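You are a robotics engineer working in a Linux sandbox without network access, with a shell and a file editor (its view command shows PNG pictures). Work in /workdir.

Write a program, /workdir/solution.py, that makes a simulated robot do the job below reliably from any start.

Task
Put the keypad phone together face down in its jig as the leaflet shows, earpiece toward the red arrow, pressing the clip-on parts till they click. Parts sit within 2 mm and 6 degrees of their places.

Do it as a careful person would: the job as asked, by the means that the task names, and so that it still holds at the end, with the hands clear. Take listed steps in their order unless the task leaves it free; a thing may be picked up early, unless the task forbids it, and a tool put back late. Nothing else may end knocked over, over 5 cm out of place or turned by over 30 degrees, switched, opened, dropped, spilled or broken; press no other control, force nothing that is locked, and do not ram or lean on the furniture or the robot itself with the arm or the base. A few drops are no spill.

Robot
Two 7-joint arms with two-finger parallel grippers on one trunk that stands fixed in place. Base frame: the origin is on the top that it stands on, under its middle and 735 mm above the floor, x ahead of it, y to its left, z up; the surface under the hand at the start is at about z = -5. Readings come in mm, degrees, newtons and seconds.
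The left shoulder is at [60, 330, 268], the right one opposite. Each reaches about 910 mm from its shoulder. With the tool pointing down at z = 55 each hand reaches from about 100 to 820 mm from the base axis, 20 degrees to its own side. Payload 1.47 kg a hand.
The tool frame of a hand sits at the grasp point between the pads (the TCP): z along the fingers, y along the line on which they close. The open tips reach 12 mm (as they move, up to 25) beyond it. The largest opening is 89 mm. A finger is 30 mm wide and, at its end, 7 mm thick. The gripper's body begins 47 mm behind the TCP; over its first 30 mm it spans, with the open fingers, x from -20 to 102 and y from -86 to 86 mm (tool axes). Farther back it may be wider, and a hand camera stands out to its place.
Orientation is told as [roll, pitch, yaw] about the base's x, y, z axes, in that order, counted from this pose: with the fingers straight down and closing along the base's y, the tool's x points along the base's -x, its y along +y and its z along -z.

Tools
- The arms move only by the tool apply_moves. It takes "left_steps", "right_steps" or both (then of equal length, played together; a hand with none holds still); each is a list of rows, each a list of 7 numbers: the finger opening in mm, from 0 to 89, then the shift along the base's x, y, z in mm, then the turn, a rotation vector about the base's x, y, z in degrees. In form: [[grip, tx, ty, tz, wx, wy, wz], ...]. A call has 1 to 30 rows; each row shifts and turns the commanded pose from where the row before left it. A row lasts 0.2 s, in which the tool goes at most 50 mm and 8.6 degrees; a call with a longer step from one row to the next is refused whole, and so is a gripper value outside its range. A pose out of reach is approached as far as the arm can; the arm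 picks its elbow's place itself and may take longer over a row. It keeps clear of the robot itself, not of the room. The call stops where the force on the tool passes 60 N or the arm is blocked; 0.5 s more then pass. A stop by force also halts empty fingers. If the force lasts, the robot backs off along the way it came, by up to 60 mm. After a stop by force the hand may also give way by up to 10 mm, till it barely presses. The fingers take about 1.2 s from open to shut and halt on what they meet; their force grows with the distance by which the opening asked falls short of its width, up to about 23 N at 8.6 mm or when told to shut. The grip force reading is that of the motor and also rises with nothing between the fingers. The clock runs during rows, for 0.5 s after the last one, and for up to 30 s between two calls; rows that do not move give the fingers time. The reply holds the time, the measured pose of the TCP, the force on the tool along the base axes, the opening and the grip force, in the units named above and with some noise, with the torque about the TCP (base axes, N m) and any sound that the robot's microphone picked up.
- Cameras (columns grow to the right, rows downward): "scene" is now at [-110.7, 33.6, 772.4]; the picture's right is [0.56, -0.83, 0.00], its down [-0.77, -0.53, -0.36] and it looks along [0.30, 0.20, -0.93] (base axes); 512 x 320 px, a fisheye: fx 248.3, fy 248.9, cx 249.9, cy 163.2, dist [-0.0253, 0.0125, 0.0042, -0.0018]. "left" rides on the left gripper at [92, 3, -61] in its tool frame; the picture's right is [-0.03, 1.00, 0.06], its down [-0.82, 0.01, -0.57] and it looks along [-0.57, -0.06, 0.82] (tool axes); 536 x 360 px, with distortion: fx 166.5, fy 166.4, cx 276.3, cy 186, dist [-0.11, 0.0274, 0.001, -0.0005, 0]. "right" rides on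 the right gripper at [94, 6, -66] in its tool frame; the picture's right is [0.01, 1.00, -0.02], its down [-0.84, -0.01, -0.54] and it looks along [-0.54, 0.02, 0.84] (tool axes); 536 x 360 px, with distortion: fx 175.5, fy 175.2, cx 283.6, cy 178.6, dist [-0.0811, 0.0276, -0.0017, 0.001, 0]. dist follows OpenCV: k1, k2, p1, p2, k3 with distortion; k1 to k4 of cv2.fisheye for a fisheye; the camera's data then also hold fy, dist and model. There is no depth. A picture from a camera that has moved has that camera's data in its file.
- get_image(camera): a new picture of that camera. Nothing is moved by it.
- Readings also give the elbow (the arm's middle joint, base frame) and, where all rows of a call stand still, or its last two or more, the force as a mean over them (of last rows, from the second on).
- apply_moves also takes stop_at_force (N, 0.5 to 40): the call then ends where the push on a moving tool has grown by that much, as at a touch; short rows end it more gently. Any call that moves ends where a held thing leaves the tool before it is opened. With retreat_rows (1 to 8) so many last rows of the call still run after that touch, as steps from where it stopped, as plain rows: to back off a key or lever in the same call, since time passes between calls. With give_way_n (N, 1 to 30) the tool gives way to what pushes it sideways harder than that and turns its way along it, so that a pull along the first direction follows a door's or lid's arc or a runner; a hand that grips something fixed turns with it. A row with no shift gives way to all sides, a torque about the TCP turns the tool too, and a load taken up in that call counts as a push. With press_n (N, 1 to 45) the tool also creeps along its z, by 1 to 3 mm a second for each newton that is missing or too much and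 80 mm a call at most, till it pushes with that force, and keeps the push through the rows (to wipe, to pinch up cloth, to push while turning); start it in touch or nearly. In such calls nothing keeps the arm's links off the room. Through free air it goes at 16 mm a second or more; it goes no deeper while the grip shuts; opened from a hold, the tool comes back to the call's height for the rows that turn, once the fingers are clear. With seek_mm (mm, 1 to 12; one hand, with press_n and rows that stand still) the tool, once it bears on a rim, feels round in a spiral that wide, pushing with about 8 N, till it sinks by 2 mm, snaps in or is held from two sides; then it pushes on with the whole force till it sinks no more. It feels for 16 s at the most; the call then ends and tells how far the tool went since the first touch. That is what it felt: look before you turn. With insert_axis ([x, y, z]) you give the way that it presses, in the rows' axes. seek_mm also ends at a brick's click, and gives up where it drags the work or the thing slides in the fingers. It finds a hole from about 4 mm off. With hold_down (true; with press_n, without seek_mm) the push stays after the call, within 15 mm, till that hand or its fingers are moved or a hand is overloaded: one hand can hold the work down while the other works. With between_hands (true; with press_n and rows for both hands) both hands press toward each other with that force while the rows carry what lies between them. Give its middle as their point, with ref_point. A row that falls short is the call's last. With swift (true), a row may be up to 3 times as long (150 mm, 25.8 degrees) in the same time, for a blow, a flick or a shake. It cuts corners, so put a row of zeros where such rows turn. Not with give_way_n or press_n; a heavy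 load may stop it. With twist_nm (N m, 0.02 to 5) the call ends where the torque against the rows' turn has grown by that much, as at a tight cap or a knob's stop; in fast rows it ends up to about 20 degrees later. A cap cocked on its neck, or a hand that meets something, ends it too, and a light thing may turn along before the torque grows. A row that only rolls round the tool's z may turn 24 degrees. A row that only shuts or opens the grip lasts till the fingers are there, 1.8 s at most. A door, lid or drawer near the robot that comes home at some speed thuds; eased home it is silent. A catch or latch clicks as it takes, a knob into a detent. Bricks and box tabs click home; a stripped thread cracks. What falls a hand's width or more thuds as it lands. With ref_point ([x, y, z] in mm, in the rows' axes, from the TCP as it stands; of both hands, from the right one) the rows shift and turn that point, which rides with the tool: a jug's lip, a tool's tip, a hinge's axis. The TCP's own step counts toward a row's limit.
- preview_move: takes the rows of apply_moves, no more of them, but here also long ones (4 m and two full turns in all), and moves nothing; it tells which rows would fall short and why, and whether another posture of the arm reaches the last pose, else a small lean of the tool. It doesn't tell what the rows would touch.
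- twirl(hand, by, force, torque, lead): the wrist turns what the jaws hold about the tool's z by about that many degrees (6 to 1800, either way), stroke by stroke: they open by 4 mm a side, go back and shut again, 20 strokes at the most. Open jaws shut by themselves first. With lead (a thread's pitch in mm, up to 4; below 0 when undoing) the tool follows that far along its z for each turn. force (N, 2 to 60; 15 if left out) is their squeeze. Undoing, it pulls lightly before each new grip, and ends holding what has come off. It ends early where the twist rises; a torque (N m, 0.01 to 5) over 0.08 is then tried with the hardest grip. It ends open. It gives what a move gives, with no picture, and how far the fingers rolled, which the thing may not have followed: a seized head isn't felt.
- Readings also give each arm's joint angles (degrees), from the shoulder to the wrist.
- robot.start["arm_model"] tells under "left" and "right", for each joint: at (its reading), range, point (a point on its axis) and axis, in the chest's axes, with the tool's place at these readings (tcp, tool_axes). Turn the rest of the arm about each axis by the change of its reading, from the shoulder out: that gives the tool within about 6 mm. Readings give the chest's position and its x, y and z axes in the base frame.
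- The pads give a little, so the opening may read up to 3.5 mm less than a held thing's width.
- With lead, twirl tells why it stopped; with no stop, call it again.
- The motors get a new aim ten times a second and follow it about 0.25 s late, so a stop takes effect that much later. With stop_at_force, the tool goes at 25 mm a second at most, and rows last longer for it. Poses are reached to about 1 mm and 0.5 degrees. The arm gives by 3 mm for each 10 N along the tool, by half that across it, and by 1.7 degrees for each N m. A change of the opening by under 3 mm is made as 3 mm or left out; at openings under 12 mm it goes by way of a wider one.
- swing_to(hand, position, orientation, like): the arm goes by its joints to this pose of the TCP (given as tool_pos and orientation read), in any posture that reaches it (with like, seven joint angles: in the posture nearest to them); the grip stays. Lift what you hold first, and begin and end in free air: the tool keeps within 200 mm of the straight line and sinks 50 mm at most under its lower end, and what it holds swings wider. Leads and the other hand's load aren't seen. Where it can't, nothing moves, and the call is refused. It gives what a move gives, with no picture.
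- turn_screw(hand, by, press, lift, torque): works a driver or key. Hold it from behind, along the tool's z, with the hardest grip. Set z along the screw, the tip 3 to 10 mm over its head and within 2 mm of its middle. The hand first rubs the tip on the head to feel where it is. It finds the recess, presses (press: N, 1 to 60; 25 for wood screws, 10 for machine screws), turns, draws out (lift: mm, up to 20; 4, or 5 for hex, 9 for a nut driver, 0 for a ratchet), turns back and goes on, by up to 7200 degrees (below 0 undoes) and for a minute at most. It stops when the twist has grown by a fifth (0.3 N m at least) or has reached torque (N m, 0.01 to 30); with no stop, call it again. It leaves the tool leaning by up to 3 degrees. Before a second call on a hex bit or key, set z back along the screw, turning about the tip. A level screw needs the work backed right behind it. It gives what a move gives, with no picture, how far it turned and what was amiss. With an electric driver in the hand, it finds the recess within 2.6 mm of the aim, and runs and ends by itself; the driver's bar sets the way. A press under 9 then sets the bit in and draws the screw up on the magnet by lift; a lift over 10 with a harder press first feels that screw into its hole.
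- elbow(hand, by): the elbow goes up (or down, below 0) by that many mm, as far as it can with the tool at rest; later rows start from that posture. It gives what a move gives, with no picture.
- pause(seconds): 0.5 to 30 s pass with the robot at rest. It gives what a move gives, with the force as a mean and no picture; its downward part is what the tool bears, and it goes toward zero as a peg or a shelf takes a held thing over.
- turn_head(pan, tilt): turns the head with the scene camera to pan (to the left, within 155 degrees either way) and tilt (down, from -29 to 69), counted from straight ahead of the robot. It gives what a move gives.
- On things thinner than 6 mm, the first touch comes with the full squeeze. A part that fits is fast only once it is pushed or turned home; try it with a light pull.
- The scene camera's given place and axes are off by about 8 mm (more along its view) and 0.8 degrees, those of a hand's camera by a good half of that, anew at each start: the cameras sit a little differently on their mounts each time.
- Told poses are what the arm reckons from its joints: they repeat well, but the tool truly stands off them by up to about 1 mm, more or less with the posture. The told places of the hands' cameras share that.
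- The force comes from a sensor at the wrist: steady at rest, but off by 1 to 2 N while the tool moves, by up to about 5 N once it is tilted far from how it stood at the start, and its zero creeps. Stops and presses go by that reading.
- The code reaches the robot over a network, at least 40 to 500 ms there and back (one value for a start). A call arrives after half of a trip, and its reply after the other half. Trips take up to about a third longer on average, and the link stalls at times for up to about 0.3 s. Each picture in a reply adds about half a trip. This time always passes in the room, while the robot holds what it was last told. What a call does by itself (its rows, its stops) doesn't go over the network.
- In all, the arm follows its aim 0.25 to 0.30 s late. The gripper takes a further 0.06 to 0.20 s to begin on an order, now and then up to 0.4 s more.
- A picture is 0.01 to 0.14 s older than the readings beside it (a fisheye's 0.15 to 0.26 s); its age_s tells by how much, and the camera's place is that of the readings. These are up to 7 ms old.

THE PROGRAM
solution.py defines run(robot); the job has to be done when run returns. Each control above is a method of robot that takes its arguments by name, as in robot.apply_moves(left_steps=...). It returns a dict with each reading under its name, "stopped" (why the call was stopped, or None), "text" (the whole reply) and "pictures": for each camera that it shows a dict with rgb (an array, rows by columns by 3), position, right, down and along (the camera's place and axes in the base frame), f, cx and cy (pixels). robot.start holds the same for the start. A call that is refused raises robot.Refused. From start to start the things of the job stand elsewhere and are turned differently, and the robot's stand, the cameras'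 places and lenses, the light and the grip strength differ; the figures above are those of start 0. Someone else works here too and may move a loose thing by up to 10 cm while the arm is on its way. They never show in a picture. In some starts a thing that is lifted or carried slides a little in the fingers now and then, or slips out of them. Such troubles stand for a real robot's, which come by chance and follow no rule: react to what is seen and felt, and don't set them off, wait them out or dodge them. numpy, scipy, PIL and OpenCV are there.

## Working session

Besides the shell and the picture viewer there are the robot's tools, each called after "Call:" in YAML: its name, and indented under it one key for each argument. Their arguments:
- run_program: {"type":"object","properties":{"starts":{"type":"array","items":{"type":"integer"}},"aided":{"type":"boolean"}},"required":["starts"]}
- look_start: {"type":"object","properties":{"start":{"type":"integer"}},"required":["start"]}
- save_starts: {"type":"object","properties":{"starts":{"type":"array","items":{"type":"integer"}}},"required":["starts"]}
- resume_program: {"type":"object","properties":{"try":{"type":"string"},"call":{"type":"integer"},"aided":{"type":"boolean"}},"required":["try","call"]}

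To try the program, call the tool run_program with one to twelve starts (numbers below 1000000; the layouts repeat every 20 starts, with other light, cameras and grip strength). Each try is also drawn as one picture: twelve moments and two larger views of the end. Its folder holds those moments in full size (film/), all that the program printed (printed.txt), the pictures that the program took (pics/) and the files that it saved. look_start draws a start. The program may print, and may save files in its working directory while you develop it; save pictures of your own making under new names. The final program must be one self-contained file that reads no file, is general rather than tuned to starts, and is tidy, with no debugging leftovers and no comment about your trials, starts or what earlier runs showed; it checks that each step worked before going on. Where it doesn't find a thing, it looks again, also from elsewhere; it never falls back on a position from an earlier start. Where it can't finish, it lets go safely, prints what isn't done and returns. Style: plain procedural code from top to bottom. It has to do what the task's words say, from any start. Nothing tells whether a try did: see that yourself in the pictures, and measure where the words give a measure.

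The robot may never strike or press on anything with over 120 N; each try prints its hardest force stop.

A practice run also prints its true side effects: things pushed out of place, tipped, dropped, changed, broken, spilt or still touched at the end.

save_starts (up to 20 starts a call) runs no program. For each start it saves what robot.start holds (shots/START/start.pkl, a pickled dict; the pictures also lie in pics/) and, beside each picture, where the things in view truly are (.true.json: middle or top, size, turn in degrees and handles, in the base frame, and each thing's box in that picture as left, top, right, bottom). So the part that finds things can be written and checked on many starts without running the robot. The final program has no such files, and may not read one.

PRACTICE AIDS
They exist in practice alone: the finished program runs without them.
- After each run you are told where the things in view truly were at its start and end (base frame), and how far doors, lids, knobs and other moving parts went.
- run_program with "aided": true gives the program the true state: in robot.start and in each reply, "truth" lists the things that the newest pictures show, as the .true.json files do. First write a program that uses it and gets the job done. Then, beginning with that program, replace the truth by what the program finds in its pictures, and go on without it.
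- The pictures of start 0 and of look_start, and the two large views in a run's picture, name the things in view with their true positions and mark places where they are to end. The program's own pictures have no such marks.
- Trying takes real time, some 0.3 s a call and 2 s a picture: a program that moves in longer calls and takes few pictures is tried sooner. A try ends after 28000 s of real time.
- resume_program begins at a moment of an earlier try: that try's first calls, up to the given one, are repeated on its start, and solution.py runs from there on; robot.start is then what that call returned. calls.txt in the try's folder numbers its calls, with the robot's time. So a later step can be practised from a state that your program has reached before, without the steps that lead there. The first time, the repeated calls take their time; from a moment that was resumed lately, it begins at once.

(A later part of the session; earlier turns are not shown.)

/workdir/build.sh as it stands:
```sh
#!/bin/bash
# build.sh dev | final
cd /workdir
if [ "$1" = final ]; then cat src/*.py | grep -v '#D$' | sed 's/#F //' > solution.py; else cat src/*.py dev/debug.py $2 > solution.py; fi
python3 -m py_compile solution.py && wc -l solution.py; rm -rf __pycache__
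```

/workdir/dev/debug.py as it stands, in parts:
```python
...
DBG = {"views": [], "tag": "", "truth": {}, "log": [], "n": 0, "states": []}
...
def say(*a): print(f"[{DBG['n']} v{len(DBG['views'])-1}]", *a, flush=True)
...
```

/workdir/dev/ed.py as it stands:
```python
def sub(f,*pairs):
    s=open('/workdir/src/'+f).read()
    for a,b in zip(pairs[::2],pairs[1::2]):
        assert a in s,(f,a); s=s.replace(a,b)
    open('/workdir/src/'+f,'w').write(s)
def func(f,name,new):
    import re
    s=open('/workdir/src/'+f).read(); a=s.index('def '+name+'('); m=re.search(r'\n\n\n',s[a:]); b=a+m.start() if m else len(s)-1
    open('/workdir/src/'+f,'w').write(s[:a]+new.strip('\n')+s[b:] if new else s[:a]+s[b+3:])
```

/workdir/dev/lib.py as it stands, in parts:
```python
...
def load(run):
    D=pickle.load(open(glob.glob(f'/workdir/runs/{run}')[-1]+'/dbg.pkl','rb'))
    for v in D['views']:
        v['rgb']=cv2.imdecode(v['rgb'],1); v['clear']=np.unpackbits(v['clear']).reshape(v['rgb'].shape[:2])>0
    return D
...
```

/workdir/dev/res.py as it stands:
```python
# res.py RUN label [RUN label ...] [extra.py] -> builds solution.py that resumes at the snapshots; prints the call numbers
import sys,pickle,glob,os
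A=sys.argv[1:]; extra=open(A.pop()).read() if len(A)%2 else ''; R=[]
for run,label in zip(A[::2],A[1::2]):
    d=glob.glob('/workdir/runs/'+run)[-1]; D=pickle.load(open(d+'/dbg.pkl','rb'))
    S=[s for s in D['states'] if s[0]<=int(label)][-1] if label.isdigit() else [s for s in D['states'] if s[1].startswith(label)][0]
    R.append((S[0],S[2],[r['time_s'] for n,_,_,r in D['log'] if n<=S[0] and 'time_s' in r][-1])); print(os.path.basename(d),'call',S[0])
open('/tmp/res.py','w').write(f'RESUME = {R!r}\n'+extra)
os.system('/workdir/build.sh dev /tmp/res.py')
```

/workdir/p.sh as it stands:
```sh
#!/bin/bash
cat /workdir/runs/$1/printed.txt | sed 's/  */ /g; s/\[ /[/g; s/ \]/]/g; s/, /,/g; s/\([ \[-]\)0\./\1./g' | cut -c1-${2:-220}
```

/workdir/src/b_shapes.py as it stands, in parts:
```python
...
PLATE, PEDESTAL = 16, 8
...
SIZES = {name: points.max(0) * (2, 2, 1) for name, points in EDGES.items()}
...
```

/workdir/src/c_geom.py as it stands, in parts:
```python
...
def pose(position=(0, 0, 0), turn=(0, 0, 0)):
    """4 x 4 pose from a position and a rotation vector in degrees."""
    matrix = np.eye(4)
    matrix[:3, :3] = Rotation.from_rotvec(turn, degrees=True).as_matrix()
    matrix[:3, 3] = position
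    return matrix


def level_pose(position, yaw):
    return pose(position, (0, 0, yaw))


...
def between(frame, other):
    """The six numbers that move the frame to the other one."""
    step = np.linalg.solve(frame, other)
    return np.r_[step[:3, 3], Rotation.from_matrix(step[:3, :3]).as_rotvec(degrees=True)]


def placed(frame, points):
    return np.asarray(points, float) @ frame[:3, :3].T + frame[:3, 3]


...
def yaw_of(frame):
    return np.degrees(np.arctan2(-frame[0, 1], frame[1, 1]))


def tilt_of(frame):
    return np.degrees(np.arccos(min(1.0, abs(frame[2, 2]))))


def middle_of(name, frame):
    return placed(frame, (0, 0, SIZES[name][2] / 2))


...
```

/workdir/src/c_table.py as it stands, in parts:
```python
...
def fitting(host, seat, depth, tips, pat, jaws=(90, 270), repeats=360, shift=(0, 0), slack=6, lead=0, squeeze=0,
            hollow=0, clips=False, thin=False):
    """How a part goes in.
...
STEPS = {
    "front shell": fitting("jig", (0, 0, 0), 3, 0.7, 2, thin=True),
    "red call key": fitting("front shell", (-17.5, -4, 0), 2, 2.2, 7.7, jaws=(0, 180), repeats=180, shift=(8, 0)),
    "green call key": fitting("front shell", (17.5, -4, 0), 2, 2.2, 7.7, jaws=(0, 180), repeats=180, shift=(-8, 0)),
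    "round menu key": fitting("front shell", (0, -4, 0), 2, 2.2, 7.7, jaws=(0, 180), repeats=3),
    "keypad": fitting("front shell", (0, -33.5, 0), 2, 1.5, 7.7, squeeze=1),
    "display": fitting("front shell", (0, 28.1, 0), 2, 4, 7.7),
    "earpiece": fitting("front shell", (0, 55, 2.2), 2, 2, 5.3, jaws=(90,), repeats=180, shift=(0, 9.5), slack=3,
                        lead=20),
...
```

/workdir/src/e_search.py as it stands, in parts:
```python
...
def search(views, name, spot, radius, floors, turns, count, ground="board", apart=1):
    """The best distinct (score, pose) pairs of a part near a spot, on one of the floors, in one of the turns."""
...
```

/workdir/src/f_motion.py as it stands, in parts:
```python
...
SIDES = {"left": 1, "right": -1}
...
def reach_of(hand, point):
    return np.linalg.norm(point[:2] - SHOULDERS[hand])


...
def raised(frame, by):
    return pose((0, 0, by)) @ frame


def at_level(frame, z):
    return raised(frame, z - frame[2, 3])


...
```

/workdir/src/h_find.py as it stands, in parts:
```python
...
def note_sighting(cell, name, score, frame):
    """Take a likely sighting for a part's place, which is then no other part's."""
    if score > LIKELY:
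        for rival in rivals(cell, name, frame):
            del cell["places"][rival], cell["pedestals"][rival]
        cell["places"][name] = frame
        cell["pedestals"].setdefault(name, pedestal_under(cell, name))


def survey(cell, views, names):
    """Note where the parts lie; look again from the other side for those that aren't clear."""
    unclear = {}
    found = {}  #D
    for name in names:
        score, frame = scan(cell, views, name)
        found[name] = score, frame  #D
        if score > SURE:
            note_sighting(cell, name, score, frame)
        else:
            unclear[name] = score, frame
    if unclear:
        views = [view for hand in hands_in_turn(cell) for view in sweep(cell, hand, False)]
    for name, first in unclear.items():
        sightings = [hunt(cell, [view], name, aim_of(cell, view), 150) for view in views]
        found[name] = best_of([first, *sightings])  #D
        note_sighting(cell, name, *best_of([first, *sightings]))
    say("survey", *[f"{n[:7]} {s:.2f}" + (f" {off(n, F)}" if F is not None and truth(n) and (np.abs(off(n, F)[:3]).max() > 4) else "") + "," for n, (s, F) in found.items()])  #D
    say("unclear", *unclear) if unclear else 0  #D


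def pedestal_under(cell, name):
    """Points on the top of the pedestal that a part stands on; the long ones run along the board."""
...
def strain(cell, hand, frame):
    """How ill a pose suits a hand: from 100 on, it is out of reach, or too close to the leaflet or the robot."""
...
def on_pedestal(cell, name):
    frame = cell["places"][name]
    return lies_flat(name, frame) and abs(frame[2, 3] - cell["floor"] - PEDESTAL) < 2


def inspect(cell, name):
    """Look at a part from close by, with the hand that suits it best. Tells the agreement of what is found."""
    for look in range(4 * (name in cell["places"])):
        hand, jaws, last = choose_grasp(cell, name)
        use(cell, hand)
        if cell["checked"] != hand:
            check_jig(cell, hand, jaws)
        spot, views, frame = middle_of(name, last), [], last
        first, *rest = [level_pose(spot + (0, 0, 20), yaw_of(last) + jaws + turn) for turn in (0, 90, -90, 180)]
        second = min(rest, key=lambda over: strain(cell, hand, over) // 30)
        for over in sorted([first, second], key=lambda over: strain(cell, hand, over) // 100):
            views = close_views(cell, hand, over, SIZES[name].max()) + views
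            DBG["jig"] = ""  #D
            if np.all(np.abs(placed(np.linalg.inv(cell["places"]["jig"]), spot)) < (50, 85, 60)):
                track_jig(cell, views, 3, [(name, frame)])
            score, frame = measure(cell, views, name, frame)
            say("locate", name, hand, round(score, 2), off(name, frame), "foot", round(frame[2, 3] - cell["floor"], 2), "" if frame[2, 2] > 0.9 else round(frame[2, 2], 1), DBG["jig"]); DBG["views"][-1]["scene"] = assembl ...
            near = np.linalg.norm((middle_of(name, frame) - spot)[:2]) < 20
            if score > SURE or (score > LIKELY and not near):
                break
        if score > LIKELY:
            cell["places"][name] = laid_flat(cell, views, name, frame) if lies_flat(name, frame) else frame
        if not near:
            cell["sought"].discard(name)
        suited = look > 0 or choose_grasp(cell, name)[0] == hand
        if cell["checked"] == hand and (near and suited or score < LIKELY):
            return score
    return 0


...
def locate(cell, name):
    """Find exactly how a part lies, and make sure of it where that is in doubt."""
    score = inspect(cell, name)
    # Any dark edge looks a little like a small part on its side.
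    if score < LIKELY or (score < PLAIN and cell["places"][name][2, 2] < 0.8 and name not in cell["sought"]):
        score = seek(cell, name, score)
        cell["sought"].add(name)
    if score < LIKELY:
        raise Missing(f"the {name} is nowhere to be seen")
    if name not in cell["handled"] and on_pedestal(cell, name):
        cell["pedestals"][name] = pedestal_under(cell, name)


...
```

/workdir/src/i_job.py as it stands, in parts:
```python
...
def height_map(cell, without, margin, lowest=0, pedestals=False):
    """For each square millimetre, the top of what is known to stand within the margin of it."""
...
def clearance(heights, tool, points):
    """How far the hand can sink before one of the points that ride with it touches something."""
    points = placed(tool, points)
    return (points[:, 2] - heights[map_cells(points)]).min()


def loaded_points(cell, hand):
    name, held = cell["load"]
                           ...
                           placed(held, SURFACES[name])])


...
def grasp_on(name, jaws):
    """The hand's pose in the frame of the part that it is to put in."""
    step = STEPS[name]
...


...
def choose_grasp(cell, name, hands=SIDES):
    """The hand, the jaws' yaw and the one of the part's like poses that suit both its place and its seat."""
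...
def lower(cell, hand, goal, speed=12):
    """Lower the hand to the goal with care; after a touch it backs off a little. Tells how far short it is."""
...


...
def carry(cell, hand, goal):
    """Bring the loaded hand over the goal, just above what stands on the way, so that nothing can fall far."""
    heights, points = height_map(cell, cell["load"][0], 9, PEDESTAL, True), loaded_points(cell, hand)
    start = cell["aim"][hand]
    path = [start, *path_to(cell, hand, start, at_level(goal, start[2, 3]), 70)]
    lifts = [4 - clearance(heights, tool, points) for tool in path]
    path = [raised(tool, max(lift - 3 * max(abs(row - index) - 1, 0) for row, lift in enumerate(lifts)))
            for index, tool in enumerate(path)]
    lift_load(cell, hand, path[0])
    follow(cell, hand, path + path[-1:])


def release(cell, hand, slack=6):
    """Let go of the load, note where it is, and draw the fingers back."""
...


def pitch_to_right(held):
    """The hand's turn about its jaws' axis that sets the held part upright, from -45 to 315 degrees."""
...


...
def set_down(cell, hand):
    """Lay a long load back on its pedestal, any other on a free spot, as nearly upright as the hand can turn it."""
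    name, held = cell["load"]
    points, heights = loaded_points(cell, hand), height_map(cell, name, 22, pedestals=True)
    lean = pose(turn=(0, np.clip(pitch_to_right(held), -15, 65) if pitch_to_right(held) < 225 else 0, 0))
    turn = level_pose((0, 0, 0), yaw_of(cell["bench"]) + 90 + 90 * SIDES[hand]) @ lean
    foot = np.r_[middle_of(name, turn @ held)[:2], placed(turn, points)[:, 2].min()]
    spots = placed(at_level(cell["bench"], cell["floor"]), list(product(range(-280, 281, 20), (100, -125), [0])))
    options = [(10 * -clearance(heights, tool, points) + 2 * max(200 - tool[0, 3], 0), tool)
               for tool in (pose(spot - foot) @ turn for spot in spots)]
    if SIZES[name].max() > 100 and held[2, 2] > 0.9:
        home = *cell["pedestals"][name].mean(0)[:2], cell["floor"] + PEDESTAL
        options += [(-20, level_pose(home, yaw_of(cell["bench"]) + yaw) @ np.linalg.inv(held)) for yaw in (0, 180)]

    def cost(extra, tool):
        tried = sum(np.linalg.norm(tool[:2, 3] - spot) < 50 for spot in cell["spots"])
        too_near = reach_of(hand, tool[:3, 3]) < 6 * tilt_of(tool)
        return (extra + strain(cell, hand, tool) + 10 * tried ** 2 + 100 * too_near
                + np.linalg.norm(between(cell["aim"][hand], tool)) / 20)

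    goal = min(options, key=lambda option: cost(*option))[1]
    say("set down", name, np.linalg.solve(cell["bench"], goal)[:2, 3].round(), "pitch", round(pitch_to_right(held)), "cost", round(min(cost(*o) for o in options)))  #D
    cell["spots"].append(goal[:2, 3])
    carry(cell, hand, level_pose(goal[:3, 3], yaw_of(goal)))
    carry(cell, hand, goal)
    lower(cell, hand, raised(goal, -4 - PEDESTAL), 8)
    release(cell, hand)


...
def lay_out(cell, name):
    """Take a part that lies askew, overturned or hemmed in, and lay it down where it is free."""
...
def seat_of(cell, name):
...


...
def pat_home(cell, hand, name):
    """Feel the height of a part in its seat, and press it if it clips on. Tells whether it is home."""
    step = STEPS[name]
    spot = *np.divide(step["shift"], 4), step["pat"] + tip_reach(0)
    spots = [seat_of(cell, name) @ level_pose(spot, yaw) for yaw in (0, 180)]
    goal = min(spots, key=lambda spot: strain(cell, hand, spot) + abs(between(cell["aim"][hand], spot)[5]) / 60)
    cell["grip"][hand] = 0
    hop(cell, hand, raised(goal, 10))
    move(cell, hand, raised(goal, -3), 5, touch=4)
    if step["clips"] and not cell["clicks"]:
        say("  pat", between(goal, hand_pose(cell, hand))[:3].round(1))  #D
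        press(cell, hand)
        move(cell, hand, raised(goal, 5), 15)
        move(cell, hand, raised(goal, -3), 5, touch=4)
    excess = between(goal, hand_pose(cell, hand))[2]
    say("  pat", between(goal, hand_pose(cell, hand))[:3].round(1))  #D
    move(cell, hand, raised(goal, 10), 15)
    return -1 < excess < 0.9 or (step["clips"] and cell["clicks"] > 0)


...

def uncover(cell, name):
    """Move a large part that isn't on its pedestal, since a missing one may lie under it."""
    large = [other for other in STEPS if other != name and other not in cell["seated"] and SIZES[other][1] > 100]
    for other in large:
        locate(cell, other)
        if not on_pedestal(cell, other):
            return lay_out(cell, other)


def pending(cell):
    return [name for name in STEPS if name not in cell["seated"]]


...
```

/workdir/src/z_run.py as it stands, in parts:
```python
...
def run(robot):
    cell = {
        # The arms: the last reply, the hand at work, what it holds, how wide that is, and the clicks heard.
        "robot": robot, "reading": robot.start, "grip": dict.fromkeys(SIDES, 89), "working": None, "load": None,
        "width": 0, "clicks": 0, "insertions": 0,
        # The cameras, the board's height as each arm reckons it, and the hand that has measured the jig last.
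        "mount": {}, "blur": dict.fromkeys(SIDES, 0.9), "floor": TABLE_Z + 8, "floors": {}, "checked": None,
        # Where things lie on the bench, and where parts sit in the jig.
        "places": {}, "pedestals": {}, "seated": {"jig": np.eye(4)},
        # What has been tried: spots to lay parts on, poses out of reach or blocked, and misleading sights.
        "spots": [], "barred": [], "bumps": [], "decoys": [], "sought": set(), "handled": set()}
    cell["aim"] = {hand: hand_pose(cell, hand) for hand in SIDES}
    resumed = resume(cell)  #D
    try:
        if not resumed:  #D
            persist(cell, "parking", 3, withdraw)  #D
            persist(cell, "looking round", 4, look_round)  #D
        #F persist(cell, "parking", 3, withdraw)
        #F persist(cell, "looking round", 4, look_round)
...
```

View /workdir/pics/a.png

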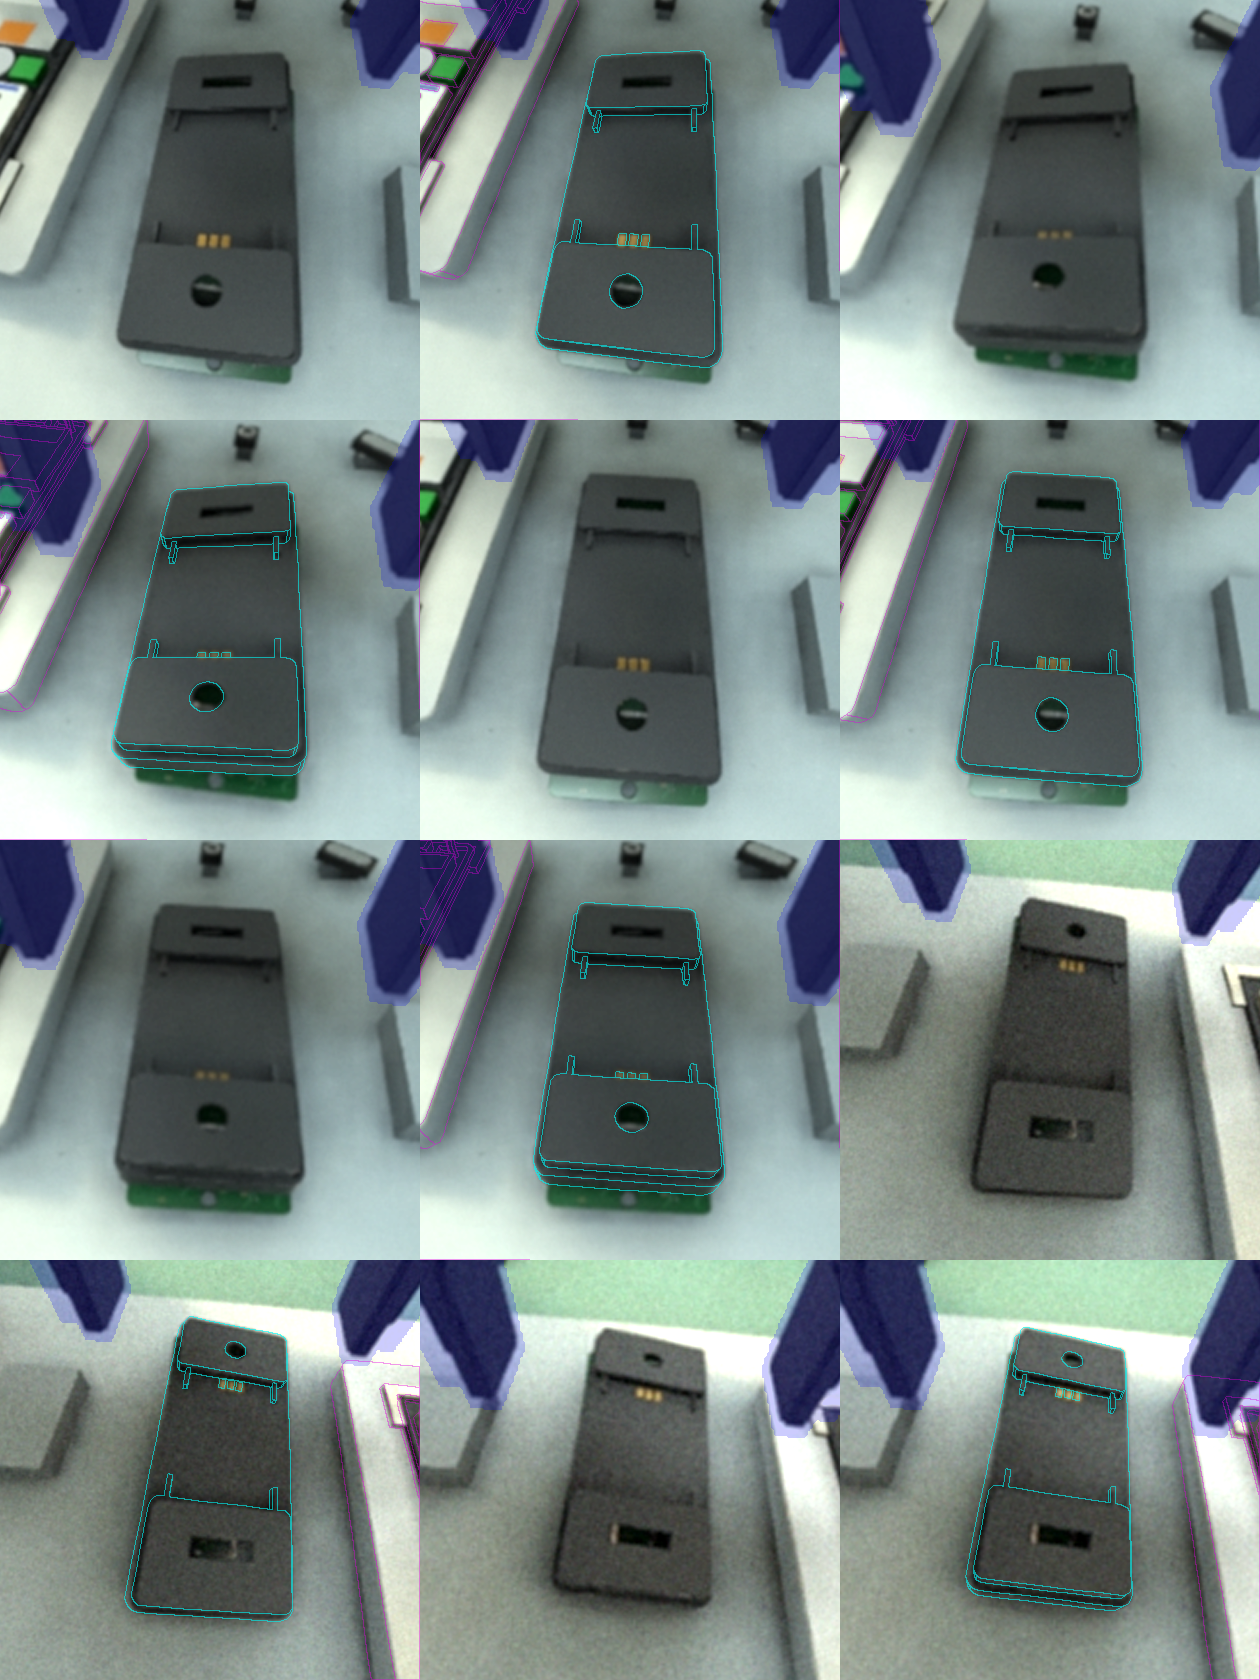

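```bash
cd /workdir; ./p.sh 047_start307 150 | awk '/== back cover/{f=1} f' | grep -v -E "near|check" | head -50; ./p.sh 047_start318 150 | awk '/== earpiece/{f=1} /== circuit/{f=0} f' | grep -v -E "near|check"; cat runs/04[4-7]*/printed.txt | awk '/==/{n=$4" "$5} / pat /{print n, $0}' | grep earpiece | sed 's/  */ /g' | awk '{print $NF, $(NF-1)}' | tr '\n' ';'
```

```text
[809 v112] == back cover
[831 v116] locate back cover left .84 [1. -. .2 -.4 1. .] foot 8.93 
[837 v116] grip left 55.9 [.3 -.5 .1] 1.0
back cover: the jig has been moved
[841 v117] set down back cover [286. -30.] pitch 0 cost 26
back cover: stopped in row 16 (left hand): the held thing left the tool; the commanded pose is now the measured one
[856 v120] find_jig .85 [2.1 -.4 -.3 -.4 .1 .]
[868 v124] locate back cover left .86 [.7 .3 -.3 -1.9 14.2 14.] foot 11.61 
[868 v124] lay out back cover left cost 27 width 56 depth 11.1 tilt 13
[875 v124] grip left 55.9 [. . .1] 1.0
[875 v124] set down back cover [286. -31.] pitch 4 cost 26
[895 v128] locate back cover left .86 [1.1 -.3 .1 -.1 16.1 16.] foot 7.88 
[895 v128] lay out back cover right cost 36 width 56 depth 6.1 tilt 16
[919 v128] grip right 55.9 [.1 -.1 .2] 3.0
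[919 v128] set down back cover [286. 18.] pitch 0 cost 26
[942 v132] locate back cover left .86 [1. .1 . .2 15.9 16.] foot 8.08 
[942 v132] lay out back cover right cost 36 width 56 depth 6.3 tilt 16
[956 v132] grip right 55.9 [.5 .3 .1] 1.0
[956 v132] set down back cover [286. 17.] pitch 0 cost 76
[981 v136] locate back cover left .86 [1.2 .3 . -.3 .5 .] foot 8.87 
[993 v136] grip left 55.9 [.1 -.2 .1] 2.0
[997 v137] sight jig .85 [.1 .1 -.1 .1] held [-. -.2 .3 -. -. -.1] [.87 .87] [.4 -.1 . -.4 .1 .]
[999 v137] dab [. .] [.2 .7 1.5 -.1] 1.5
[1008 v139] locate back cover left .91 [.7 .8 -.4 -.6 .2 .] foot 30.37 jig .82 [-.1 .1 .2 .]
[1008 v139] sits? [-.44 .11 1.67 . . -.25]
[1011 v139] pat [.3 -.3 2.]
[1025 v139] SOUND heard: snap
[1025 v139] press 14 [-4.1 4.1 41.]
[1027 v139] pat [-. -1. 1.]
The phone is put together.
[1028 v139] == parking
 real 2376 cpu 92 views 140
[365 v61] == earpiece
[373 v63] locate earpiece left .93 [.2 -.9 .6 .5 4.9 .] foot 8.54 
[381 v63] grip left 16.0 [-.2 -.6 -.1] 1.0
[387 v64] sight jig .72 [.1 .2 -.4 -.] held [.1 -.2 -. .1 . -.] [.92 .96] [-.7 -.3 -.3 -.2 .1 .]
[389 v64] dab [. .] [-.6 .2 1. -.2] 6.4
[391 v64] dab [. .] [-.6 .2 1.1 -.2] 6.4
[393 v64] dab [. .] [.2 .6 1.5 .3] 6.4
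[395 v64] dab [. .] [-. -.5 1.1 -.2] 6.4
[403 v66] locate earpiece left .85 [-.5 -.7 .7 -.5 1.8 .] foot 19.03 jig .83 [-.1 .1 . .1]
[403 v66] sits? [.16 .2 -. . . -.35]
[407 v66] pat [-.5 .2 .9]
[408 v66] push earpiece left [20. -1.] cost 186
[425 v70] locate earpiece left .87 [-39.3 24.9 2. -58.8 77.9 .] foot 23.49 -.2 jig .81 [-.1 -. -. .1]
[429 v72] locate earpiece left .79 [-.8 -.6 1.1 .4 4.4 .] foot 18.99 jig .80 [-.2 -.1 .2 .]
[436 v74] locate earpiece left .86 [-.8 -.5 1.8 -. 3.5 .] foot 20.15 jig .81 [. . -.4 .]
[436 v74] sits? [.09 -.43 1.94 -. . .15]
[440 v74] pat [.5 -.5 1.1]
[441 v74] push earpiece left [20. -1.] cost 103
[458 v78] locate earpiece left .88 [-.1 -.7 1.1 -. 1.9 .] foot 19.36 jig .82 [-.1 -. -.1 .2]
[458 v78] sits? [.04 -.31 1.16 -. . -.21]
[462 v78] pat [-.1 -1.1 .8]
0.3] 1.2;0.3] 0.5;0.3] -0.3;0.5] 0.1;0.7] 0.6;0.4] -0.5;-0.4] 0.1;0.3] -1.;0.3] -0.2;0.1] -0.9;-0.1] -0.9;0.2] 0.3;] 0.;0.2] 0.2;0.2] -0.1;0.6] 0.;] 0.;0.9] 0.2;1.1] -0.5;0.8] -1.1;
```

```bash
cd /workdir && python3 - <<'E'
import re,glob,collections,numpy as np
R=collections.defaultdict(list)
for f in sorted(glob.glob('runs/04[0-7]*/printed.txt')+glob.glob('runs/03[0-9]*/printed.txt')):
    n=None;L=open(f).read().split('\n')
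    for i,l in enumerate(L):
        m=re.search(r'== (.*)',l)
        if m:n=m.group(1)
        m=re.search(r' pat \[(.*)\]',l)
        if m:
            z=float(m.group(1).split()[-1])
            pre=any(('press' in x or 'SOUND' in x) for x in L[i+1:i+2])
            R[(n,pre)].append(z)
for k,v in R.items():
    v=np.sort(v); print(k,len(v),'med',np.median(v),'lo',v[:3],'hi',v[-5:])
E
grep -n "def gripper_boxes" -A8 src/*.py | cut -c1-200; grep -n -E "^(PEDESTAL|PLATE)" src/*.py; python3 - <<'E'
import json,glob
f=sorted(glob.glob('/workdir/shots/18/pics/*true.json'))[1]
d=json.load(open(f)); L=d if isinstance(d,list) else d.get('things',d)
for t in L:
    if 'board' in t['name'] or 'leaf' in t['name'] or 'mat' in t['name'] or 'tray' in t['name']: print(t)
E
```

```text
('front shell', False) 33 med 0.4 lo [-0.  -0.   0.1] hi [0.6 0.8 1.  2.  2.1]
('red call key', False) 31 med -0.2 lo [-1.  -0.6 -0.6] hi [0.2 0.2 0.2 0.4 0.4]
('green call key', False) 30 med -0.1 lo [-0.6 -0.5 -0.4] hi [0.1 0.1 0.1 0.2 0.3]
('round menu key', False) 30 med -0.2 lo [-0.8 -0.6 -0.5] hi [0.1 0.1 0.1 0.2 0.4]
('keypad', False) 32 med -0.15000000000000002 lo [-0.5 -0.4 -0.4] hi [0.2 0.2 0.4 0.5 1.2]
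('display', False) 30 med 0.0 lo [-0.4 -0.3 -0.3] hi [0.2 0.3 0.3 0.3 0.4]
('earpiece', False) 31 med 0.3 lo [-0.4 -0.1  0. ] hi [0.6 0.7 0.8 0.9 1.1]
('circuit board', False) 29 med 0.0 lo [-0.5 -0.5 -0.3] hi [0.3 0.3 0.3 0.4 0.5]
('ringer speaker', True) 23 med 1.0 lo [0.3 0.5 0.6] hi [1.3 1.3 1.4 1.4 1.5]
('ringer speaker', False) 26 med -0.15000000000000002 lo [-0.7 -0.6 -0.5] hi [0.1 0.1 0.2 0.2 0.4]
('camera', True) 18 med 1.35 lo [0.9 1.1 1.1] hi [1.6 1.7 1.8 1.8 1.9]
('camera', False) 25 med 0.2 lo [-0.3 -0.1 -0.1] hi [0.7 0.7 1.1 1.2 1.2]
('rear frame', True) 22 med 1.5 lo [1.1 1.3 1.3] hi [1.7 1.7 1.8 2.2 2.2]
('rear frame', False) 25 med 0.4 lo [-0.1  0.  -0. ] hi [0.6 0.8 0.8 0.8 1. ]
('battery', True) 23 med 1.8 lo [1.3 1.3 1.4] hi [2.  2.  2.  2.1 2.1]
('battery', False) 25 med 0.7 lo [-0.1  0.1  0.1] hi [0.8 0.9 0.9 1.  1.3]
('back cover', False) 25 med 1.0 lo [0.4 0.6 0.6] hi [1.3 1.4 1.4 1.5 1.6]
('back cover', True) 24 med 2.1 lo [1.6 1.7 1.8] hi [2.5 2.5 2.6 2.6 2.9]
src/g_look.py:8:def gripper_boxes(opening):
src/g_look.py-9-    """The lowest and the highest corners of boxes that hold the fingers and the gripper's body."""
src/g_look.py-10-    half, tip = opening / 2, -tip_reach(opening)
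src/g_look.py-11-    boxes = [(15, half, half + 7.5, 0, 9), (15, half, half + 13, 8, 44), (19, half - 3, half + 22, 39, 62),
src/g_look.py-12-             (22, -1, 90, 58, 75)]
src/g_look.py-13-    return [((-width, min(side * inner, side * outer), tip + low), (width, max(side * inner, side * outer), tip + high))
src/g_look.py-14-            for width, inner, outer, low, high in boxes for side in (-1, 1)]
src/g_look.py-15-
src/g_look.py-16-
src/b_shapes.py:67:PLATE, PEDESTAL = 16, 8
{'name': 'green circuit board', 'centre': [322.0, -164.0, 9.0], 'size': [50.0, 120.0, 4.0], 'yaw': -88.0, 'tilt': 0, 'foot_top_z': [7.0, 11.0], 'box': [284, 55, 313, 123]}
{'name': 'keypad phone leaflet', 'centre': [640.0, -57.0, 115.0], 'size': [392.0, 180.0, 247.0], 'yaw': -92.0, 'tilt': 0, 'foot_top_z': [-9.0, 238.0], 'box': [258, 178, 425, 300]}
{'name': 'keypad phone parts board', 'centre': [371.0, -49.0, 3.0], 'size': [700.0, 300.0, 23.0], 'yaw': -92.0, 'tilt': 0, 'foot_top_z': [-9.0, 14.0], 'box': [159, -6, 561, 175]}
```

```bash
cd /workdir && python3 - <<'E'
exec(open('dev/ed.py').read())
sub('c_table.py','fitting("jig", (0, 0, 0), 3, 0.7, 2, thin=True)','fitting("jig", (0, 0, 0), 3, 0.7, 2.2, thin=True)',
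    '(0, 55, 2.2), 2, 2, 5.3,','(0, 55, 2.2), 2, 2, 5.7,')
sub('i_job.py','return -1 < excess < 0.9 or','return -1.5 < excess < 0.9 or',
 '''    """Lay a long load back on its pedestal, any other''','''    """Lay a thin load back on its pedestal, any other''',
 '''    if SIZES[name].max() > 100 and held[2, 2] > 0.9:''','''    if STEPS[name]["thin"] and held[2, 2] > 0.9:''',
 '''    heights, points = height_map(cell, cell["load"][0], 9, PEDESTAL, True), loaded_points(cell, hand)
''','''    unseen = PEDESTAL + max((STEPS[name]["hollow"] for name in cell["strays"]), default=0)
    heights, points = height_map(cell, cell["load"][0], 9, unseen, True), loaded_points(cell, hand)
''')
func('i_job.py','uncover','''
def uncover(cell, name):
    """Move a large part under which the missing one may lie: one that is off its pedestal, later any hollow one."""
    large = [other for other in pending(cell) if other != name and SIZES[other][1] > 100]
    for other in sorted(large, key=cell["suspects"].count):
        cell["suspects"].append(other)
        locate(cell, other)
        if not on_pedestal(cell, other) or (STEPS[other]["hollow"] and cell["suspects"].count(other) > 1):
            cell["strays"].add(other)
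            return lay_out(cell, other)
''')
sub('h_find.py','''    if name not in cell["handled"] and on_pedestal(cell, name):
        cell["pedestals"][name] = pedestal_under(cell, name)
''','''    if name not in cell["handled"]:
        note_pedestal(cell, name)
''','''def inspect(cell, name):''','''def note_pedestal(cell, name):
    """An untouched part shows where its pedestal is, unless it has strayed from it, as onto another part."""
    if on_pedestal(cell, name):
        top = pedestal_under(cell, name)
        for other, points in cell["pedestals"].items():
            if other == name or np.linalg.norm((points.mean(0) - top.mean(0))[:2]) < SIZES[name][:2].min() / 2:
                cell["pedestals"][other] = top
    else:
        cell["strays"].add(name)


def inspect(cell, name):''',
'''        cell["pedestals"].setdefault(name, pedestal_under(cell, name))
''','''        cell["pedestals"].setdefault(name, pedestal_under(cell, name))
''',
'''    if unclear:
        views =''','''    if unclear:
        cell["strays"].update(unclear)
        views =''')
sub('z_run.py','''        # Where things lie on the bench, and where parts sit in the jig.
        "places": {}, "pedestals": {}, "seated": {"jig": np.eye(4)},''','''        # Where things lie on the bench, the parts whose pedestals may be elsewhere, and where parts sit in the jig.
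        "places": {}, "pedestals": {}, "strays": set(), "seated": {"jig": np.eye(4)},''',
'''"decoys": [], "sought": set(), "handled": set()}''','''"decoys": [], "suspects": [], "sought": set(), "handled": set()}''')
E
grep -n "def resume" -A22 dev/debug.py; python3 dev/res.py 047_start318 "circuit board"
```

```text
42:def resume(cell):
43-    if RESUME: R = min(RESUME, key=lambda r: abs(r[2] - cell["reading"]["time_s"])); cell.update(pickle.loads(R[1])); DBG["n"] = R[0]
44-    return bool(RESUME)
1786 solution.py
047_start318 call 463
```

Call:
resume_program:
  try: "047_start318"
  call: 463
  aided: true

```text
start 318: the program ran to its end; ended at 1335 s after 344 calls; force stops 0; side effects: none; picture: runs/048_start318/film.png
truly, at the start (base frame, mm): front shell middle [350.0, 62.0, 13.0], turned 90.0 degrees; display middle [293.0, 158.0, 11.0], turned -98.0 degrees; keypad middle [368.0, 155.0, 11.0], turned -87.0 degrees; round menu key middle [295.0, 229.0, 11.0], turned -92.0 degrees; green call key middle [350.0, 227.0, 11.0], turned -92.0 degrees; red call key middle [405.0, 225.0, 11.0], turned -92.0 degrees; earpiece middle [430.0, 154.0, 10.0], turned 73.0 degrees; green circuit board middle [322.0, -164.0, 9.0], turned -88.0 degrees; camera middle [443.0, -156.0, 10.0], turned -92.0 degrees; ringer speaker middle [448.0, -227.0, 10.0], turned 59.0 degrees; rear frame middle [330.0, -158.0, 15.0], turned 95.0 degrees; small battery middle [452.0, -311.0, 10.0], turned -175.0 degrees; orange back cover middle [312.0, -331.0, 12.0], turned 88.0 degrees; phone jig middle [366.0, -49.0, 9.0], turned -92.0 degrees; keypad phone parts board middle [371.0, -49.0, 3.0], turned -92.0 degrees; keypad phone leaflet middle [640.0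, -57.0, 115.0], turned -92.0 degrees
truly, at the end (base frame, mm): front shell middle [367.0, -49.0, 21.0], turned -92.0 degrees; rear frame middle [367.0, -49.0, 26.0], turned -92.0 degrees; orange back cover middle [367.0, -49.0, 32.0], turned -92.0 degrees; label feeder middle [321.0, 738.0, 27.0], turned -130.0 degrees
                                                                                                                                                                                                                                                                                                                                                                                                                                                                                                                                                                                                                                                                                                                                                                                                                                                                                                                                                                                                                                                                                                                                                                                                                                                                                                                                                                                                                                                                                                                                                                                                                                                                                                                                                                                                                                                                                                                                                                                                                                                                                                                                                    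                                                                                                                                                                                                                                                                                                                                                                                                                       real 741 cpu 46 views 54
```

```bash
cd /workdir && ./p.sh 048_start318 150 | grep -v -E "near|check|sits|SOUND" | head -70
```

```text
[463 v-1] == circuit board
[515 v11] survey circuit .42 [6. 29.4 4.6 179.6 27.1 .],
[515 v11] unclear circuit board
[531 v15] locate rear frame left .89 [-.5 -.7 .3 -.5 10.9 11.] foot 9.57 
[531 v15] lay out rear frame left cost 26 width 56 depth 10.8 tilt 10
[542 v15] grip left 56.1 [.4 -.4 .2] 1.0
[542 v15] set down rear frame [-141. 100.] pitch 4 cost 77
circuit board: the circuit board is nowhere to be seen
[570 v21] survey circuit .94,
[584 v25] locate circuit board right .86 [.4 .7 1.1 .3 .7 .] foot 8.56 
[590 v25] grip right 50.0 [.2 -. .1] 2.0
[594 v26] sight jig .91 [. -.3 .2 .] held [-.1 -.1 .1 -.2 .1 -.] [.88 .88] [-. -.1 .9 .1 .2 1.]
[596 v26] dab [. .] [-.5 -.3 .3 -.1] 1.5
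[604 v28] locate circuit board right .9 [.7 .1 1.1 -. .5 .] foot 24.53 jig .85 [. .3 -.2 -.]
[608 v28] pat [-.3 .3 -.]
[609 v28] == ringer speaker
[616 v30] locate ringer speaker right .92 [.5 .1 .5 -179.8 1.1 .] foot 7.92 
[628 v30] grip right 29.9 [-.4 -.2 -.] 1.0
[632 v31] sight jig .89 [.1 -.2 .2 .1] held [.1 .1 -. .1 -.1 -.] [.78 .76] [.3 .2 .1 179.8 .3 .]
[634 v31] dab [. .] [-. -.7 .7 .2] 1.5
[645 v33] locate ringer speaker right .91 [-.3 .8 1.5 179.7 3.6 .] foot 27.57 jig .76 [-.2 -. .1 -.1]
[648 v33] pat [-.3 .2 -.3]
[649 v33] == camera
[656 v35] locate camera right .93 [.4 -.6 1.2 -.4 5.3 .] foot 8.08 
[662 v35] grip right 11.9 [.1 -.3 .2] 1.0
[666 v36] sight jig .90 [-. -. -.2 .1] held [-.1 -.2 . .1 -. -.] [.88 .89] [-.2 .4 1.4 .3 .1 .]
[668 v36] dab [. .] [.2 -.3 1.3 -.2] 1.5
[676 v38] locate camera right .89 [.6 -.3 1.5 -.6 2.8 .] foot 27.42 jig .85 [.1 .1 .1 -.]
[679 v38] pat [-.1 -.1 1.4]
[683 v38] press 4 [-1.8 -1.1 10.5]
[685 v38] pat [-.6 .1 .1]
[686 v38] == rear frame
[693 v40] locate rear frame right .96 [.4 -.3 1. -.3 .4 .] foot .34 
[699 v40] grip right 56.1 [-.7 -.2 .4] 1.0
[703 v41] sight jig .83 [-. -.3 . .2] held [-.1 -.4 .1 .3 -. -.] [.89 .88] [-.8 -.1 .8 -.1 .4 .]
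[705 v41] dab [. .] [.3 -.1 1.2 .2] 1.5
[711 v43] locate rear frame right .88 [. .1 .6 .4 .4 .] foot 22.01 jig .82 [.2 .2 -.1 -.1]
[714 v43] pat [-.1 -.4 1.1]
[724 v43] press 10 [-3.9 -3.6 28.2]
[726 v43] pat [.1 -.5 .]
[727 v43] == battery
[735 v45] locate battery right .98 [.6 -.4 1.2 .2 .5 .] foot 8.16 
[741 v45] grip right 38.1 [.1 .6 .5] 1.0
[745 v46] sight jig .83 [-.3 . -.7 -.1] held [-.1 -. . .1 . -.] [.81 .8] [.6 .3 1. .3 .2 .]
[747 v46] dab [. .] [-. -. 2. -.1] 1.5
[753 v48] locate battery right .85 [.6 .1 1.2 .2 .4 .] foot 31.61 jig .80 [.1 .1 .3 .]
[756 v48] pat [.3 .2 2.]
[758 v48] press 2 [-1. .1 5.1]
[760 v48] pat [.1 .7 .7]
[761 v48] == back cover
[769 v50] locate back cover right .85 [.6 -.2 -.1 -.2 .4 .] foot 8.37 
[777 v50] grip right 56.1 [-.1 -.2 .] 1.0
[781 v51] sight jig .74 [-.3 .2 -.2 -.1] held [-.3 .2 .1 -.6 . -.1] [.8 .8] [1.3 .6 -.2 -.1 .7 .]
[783 v51] dab [. .] [1.2 .5 2. .2] 1.5
[789 v53] locate back cover right .9 [.6 .5 .2 -.6 .1 .] foot 30.63 jig .76 [.4 -.1 .1 .1]
[792 v53] pat [-.3 .8 2.1]
[796 v53] press 4 [-1.9 -2.3 11.8]
[798 v53] pat [-. .2 .9]
The phone is put together.
[799 v53] == parking
 real 741 cpu 46 views 54
```

```bash
cd /workdir && python3 - <<'E'
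exec(open('dev/ed.py').read())
func('i_job.py','set_down','''
def resting_pose(cell, hand):
    """The hand's pose that lays a thin load on its pedestal, any other on a free spot, as nearly upright as can be."""
    name, held = cell["load"]
    points = loaded_points(cell, hand)
    crowded = [height_map(cell, name, margin, pedestals=True) for margin in (5, 12, 22)]
    lean = pose(turn=(0, np.clip(pitch_to_right(held), -15, 65) if pitch_to_right(held) < 225 else 0, 0))
    turn = level_pose((0, 0, 0), yaw_of(cell["bench"]) + 90 + 90 * SIDES[hand]) @ lean
    foot = np.r_[middle_of(name, turn @ held)[:2], placed(turn, points)[:, 2].min()]
    spots = placed(at_level(cell["bench"], cell["floor"]), list(product(range(-280, 281, 10), (100, -125), [0])))
    options = [(7 * -sum(clearance(crowd, tool, points) for crowd in crowded) + 2 * max(200 - tool[0, 3], 0), tool)
               for tool in (pose(spot - foot) @ turn for spot in spots)]
    if STEPS[name]["thin"] and held[2, 2] > 0.9:
        home = *cell["pedestals"][name].mean(0)[:2], cell["floor"] + PEDESTAL
        options += [(-20, level_pose(home, yaw_of(cell["bench"]) + yaw) @ np.linalg.inv(held)) for yaw in (0, 180)]

    def cost(extra, tool):
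        tried = sum(np.linalg.norm(tool[:2, 3] - spot) < 50 for spot in cell["spots"])
        too_near = reach_of(hand, tool[:3, 3]) < 6 * tilt_of(tool)
        return (extra + strain(cell, hand, tool) + 10 * tried ** 2 + 100 * too_near
                + np.linalg.norm(between(cell["aim"][hand], tool)) / 20)

    DBG["cost"] = min((round(cost(*o)), round(o[0])) for o in options)  #D
    return min(options, key=lambda option: cost(*option))[1]


def set_down(cell, hand):
    goal = resting_pose(cell, hand)
    say("set down", cell["load"][0], np.linalg.solve(cell["bench"], goal)[:2, 3].round(), "pitch", round(pitch_to_right(cell["load"][1])), "cost", DBG["cost"])  #D
    cell["spots"].append(goal[:2, 3])
    carry(cell, hand, level_pose(goal[:3, 3], yaw_of(goal)))
    carry(cell, hand, goal)
    lower(cell, hand, raised(goal, -4 - PEDESTAL), 8)
    release(cell, hand)
''')
E
./build.sh dev; head -12 dev/lib.py | cut -c1-200; cat > dev/spot.py <<'E'
exec(open('/workdir/dev/lib.py').read())
import glob,pickle
for d in sorted(glob.glob('/workdir/runs/04[457]_*')):
    D=pickle.load(open(d+'/dbg.pkl','rb'))
    S=[s for s in D['states'] if s[1].startswith('circuit')]
    if not S: continue
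    cell=pickle.loads(S[0][2]); cell.setdefault('barred',[]); cell['spots']=[]; out=[d[-3:],cell['bench'][:2,3].round(),round(yaw_of(cell['bench']))]
    name='rear frame'
    if name not in cell['places']: continue
    for hand in SIDES:
        _,jaws,frame=choose_grasp(cell,name,[hand]); tool=frame@grasp_on(name,jaws)
        cell['aim']={h:tool for h in SIDES}; cell['load']=name,np.linalg.inv(grasp_on(name,jaws)); cell['reading']={hand+'_grip_width':56}
        g=resting_pose(cell,hand)
        c2=dict(cell,places=dict(cell['places'],**{name:g@cell['load'][1]}))
        h2,j2,f2=choose_grasp(c2,name)
        out+=[hand[0],np.linalg.solve(cell['bench'],g)[:2,3].round(),DBG['cost'],h2[0],[round(strain(c2,h2,p@grasp_on(name,j2))) for p in (f2,seat_of(c2,name))]]
    print(*out)
E
python3 dev/spot.py
```

```text
1791 solution.py
import sys,glob,pickle,time,json,os
os.environ.setdefault('OMP_NUM_THREADS','1'); os.environ.setdefault('OPENBLAS_NUM_THREADS','1')
sys.path.insert(0,'/workdir/dev')
for _f in sorted(glob.glob('/workdir/src/*.py')): exec(compile(open(_f).read(),_f,'exec'))
from mont import mont
import geo
cv2.setNumThreads(1)
np.set_printoptions(precision=2,suppress=True,linewidth=170)
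TN={'jig':'phone jig','circuit board':'green circuit board','battery':'small battery','back cover':'orange back cover'}
def true_pose(T,n):
    t=T[TN.get(n,n)]; return level_pose([*t['centre'][:2],t['foot_top_z'][0]],t['yaw'])
def mkview(p,blur=0.7):
103 [342.  11.] -97 l [-130.  100.] (140, 112) l [10, 9] r [-130.  100.] (149, 112) l [10, 9]
108 [287.  -7.] -92 l [-280.  100.] (89, 56) l [8, 9] r [-280.  100.] (112, 56) l [8, 9]
110 [333. -43.] -94 l [-140.  100.] (88, 58) l [10, 10] r [-140.  100.] (91, 58) l [10, 10]
112 [354. -15.] -96 l [-280.  100.] (95, 61) l [10, 10] r [-140.  100.] (158, 121) l [10, 10]
115 [330. -30.] -88 l [-280.  100.] (91, 57) l [8, 10] r [-280.  100.] (112, 57) l [8, 10]
119 [366. -21.] -84 l [-140.  100.] (86, 58) l [9, 10] r [-140.  100.] (95, 58) l [9, 10]
200 [314.  25.] -97 l [-280.  100.] (90, 56) l [9, 8] r [-140. -125.] (142, 113) r [11, 10]
201 [321. -41.] -84 l [-140.  100.] (84, 56) l [9, 10] r [-140.  100.] (87, 56) l [9, 10]
204 [315.  22.] -87 l [-280.  100.] (90, 57) l [8, 9] r [-130.  100.] (148, 112) l [8, 9]
217 [333.  24.] -95 l [-280.  100.] (92, 58) l [9, 9] r [-140.  100.] (155, 115) l [10, 9]
302 [326.  18.] -84 l [-280.  100.] (90, 57) l [7, 9] r [-130.  100.] (148, 112) l [8, 9]
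305 [300.   8.] -88 l [-140.  100.] (82, 55) l [8, 9] r [-140.  100.] (89, 55) l [8, 9]
307 [288.   6.] -92 l [-140.  100.] (136, 109) l [8, 8] r [-140.  100.] (142, 109) l [8, 8]
309 [341.  21.] -93 l [-140.  100.] (143, 115) l [9, 9] r [-140.  100.] (155, 115) l [9, 9]
313 [333. -34.] -86 l [-140.  100.] (138, 111) l [9, 10] r [-140.  100.] (143, 111) l [9, 10]
314 [279.  25.] -90 l [-280.  100.] (89, 57) l [7, 8] r [-140.  100.] (148, 114) l [8, 8]
316 [301.   4.] -92 l [-270.  100.] (92, 55) l [8, 9] r [-270.  100.] (115, 55) l [8, 9]
318 [367. -48.] -92 l [-140.  100.] (83, 58) l [10, 10] r [-140.  100.] (89, 58) l [10, 10]
```

```bash
cd /workdir && ./build.sh dev
```

```text
1791 solution.py
```

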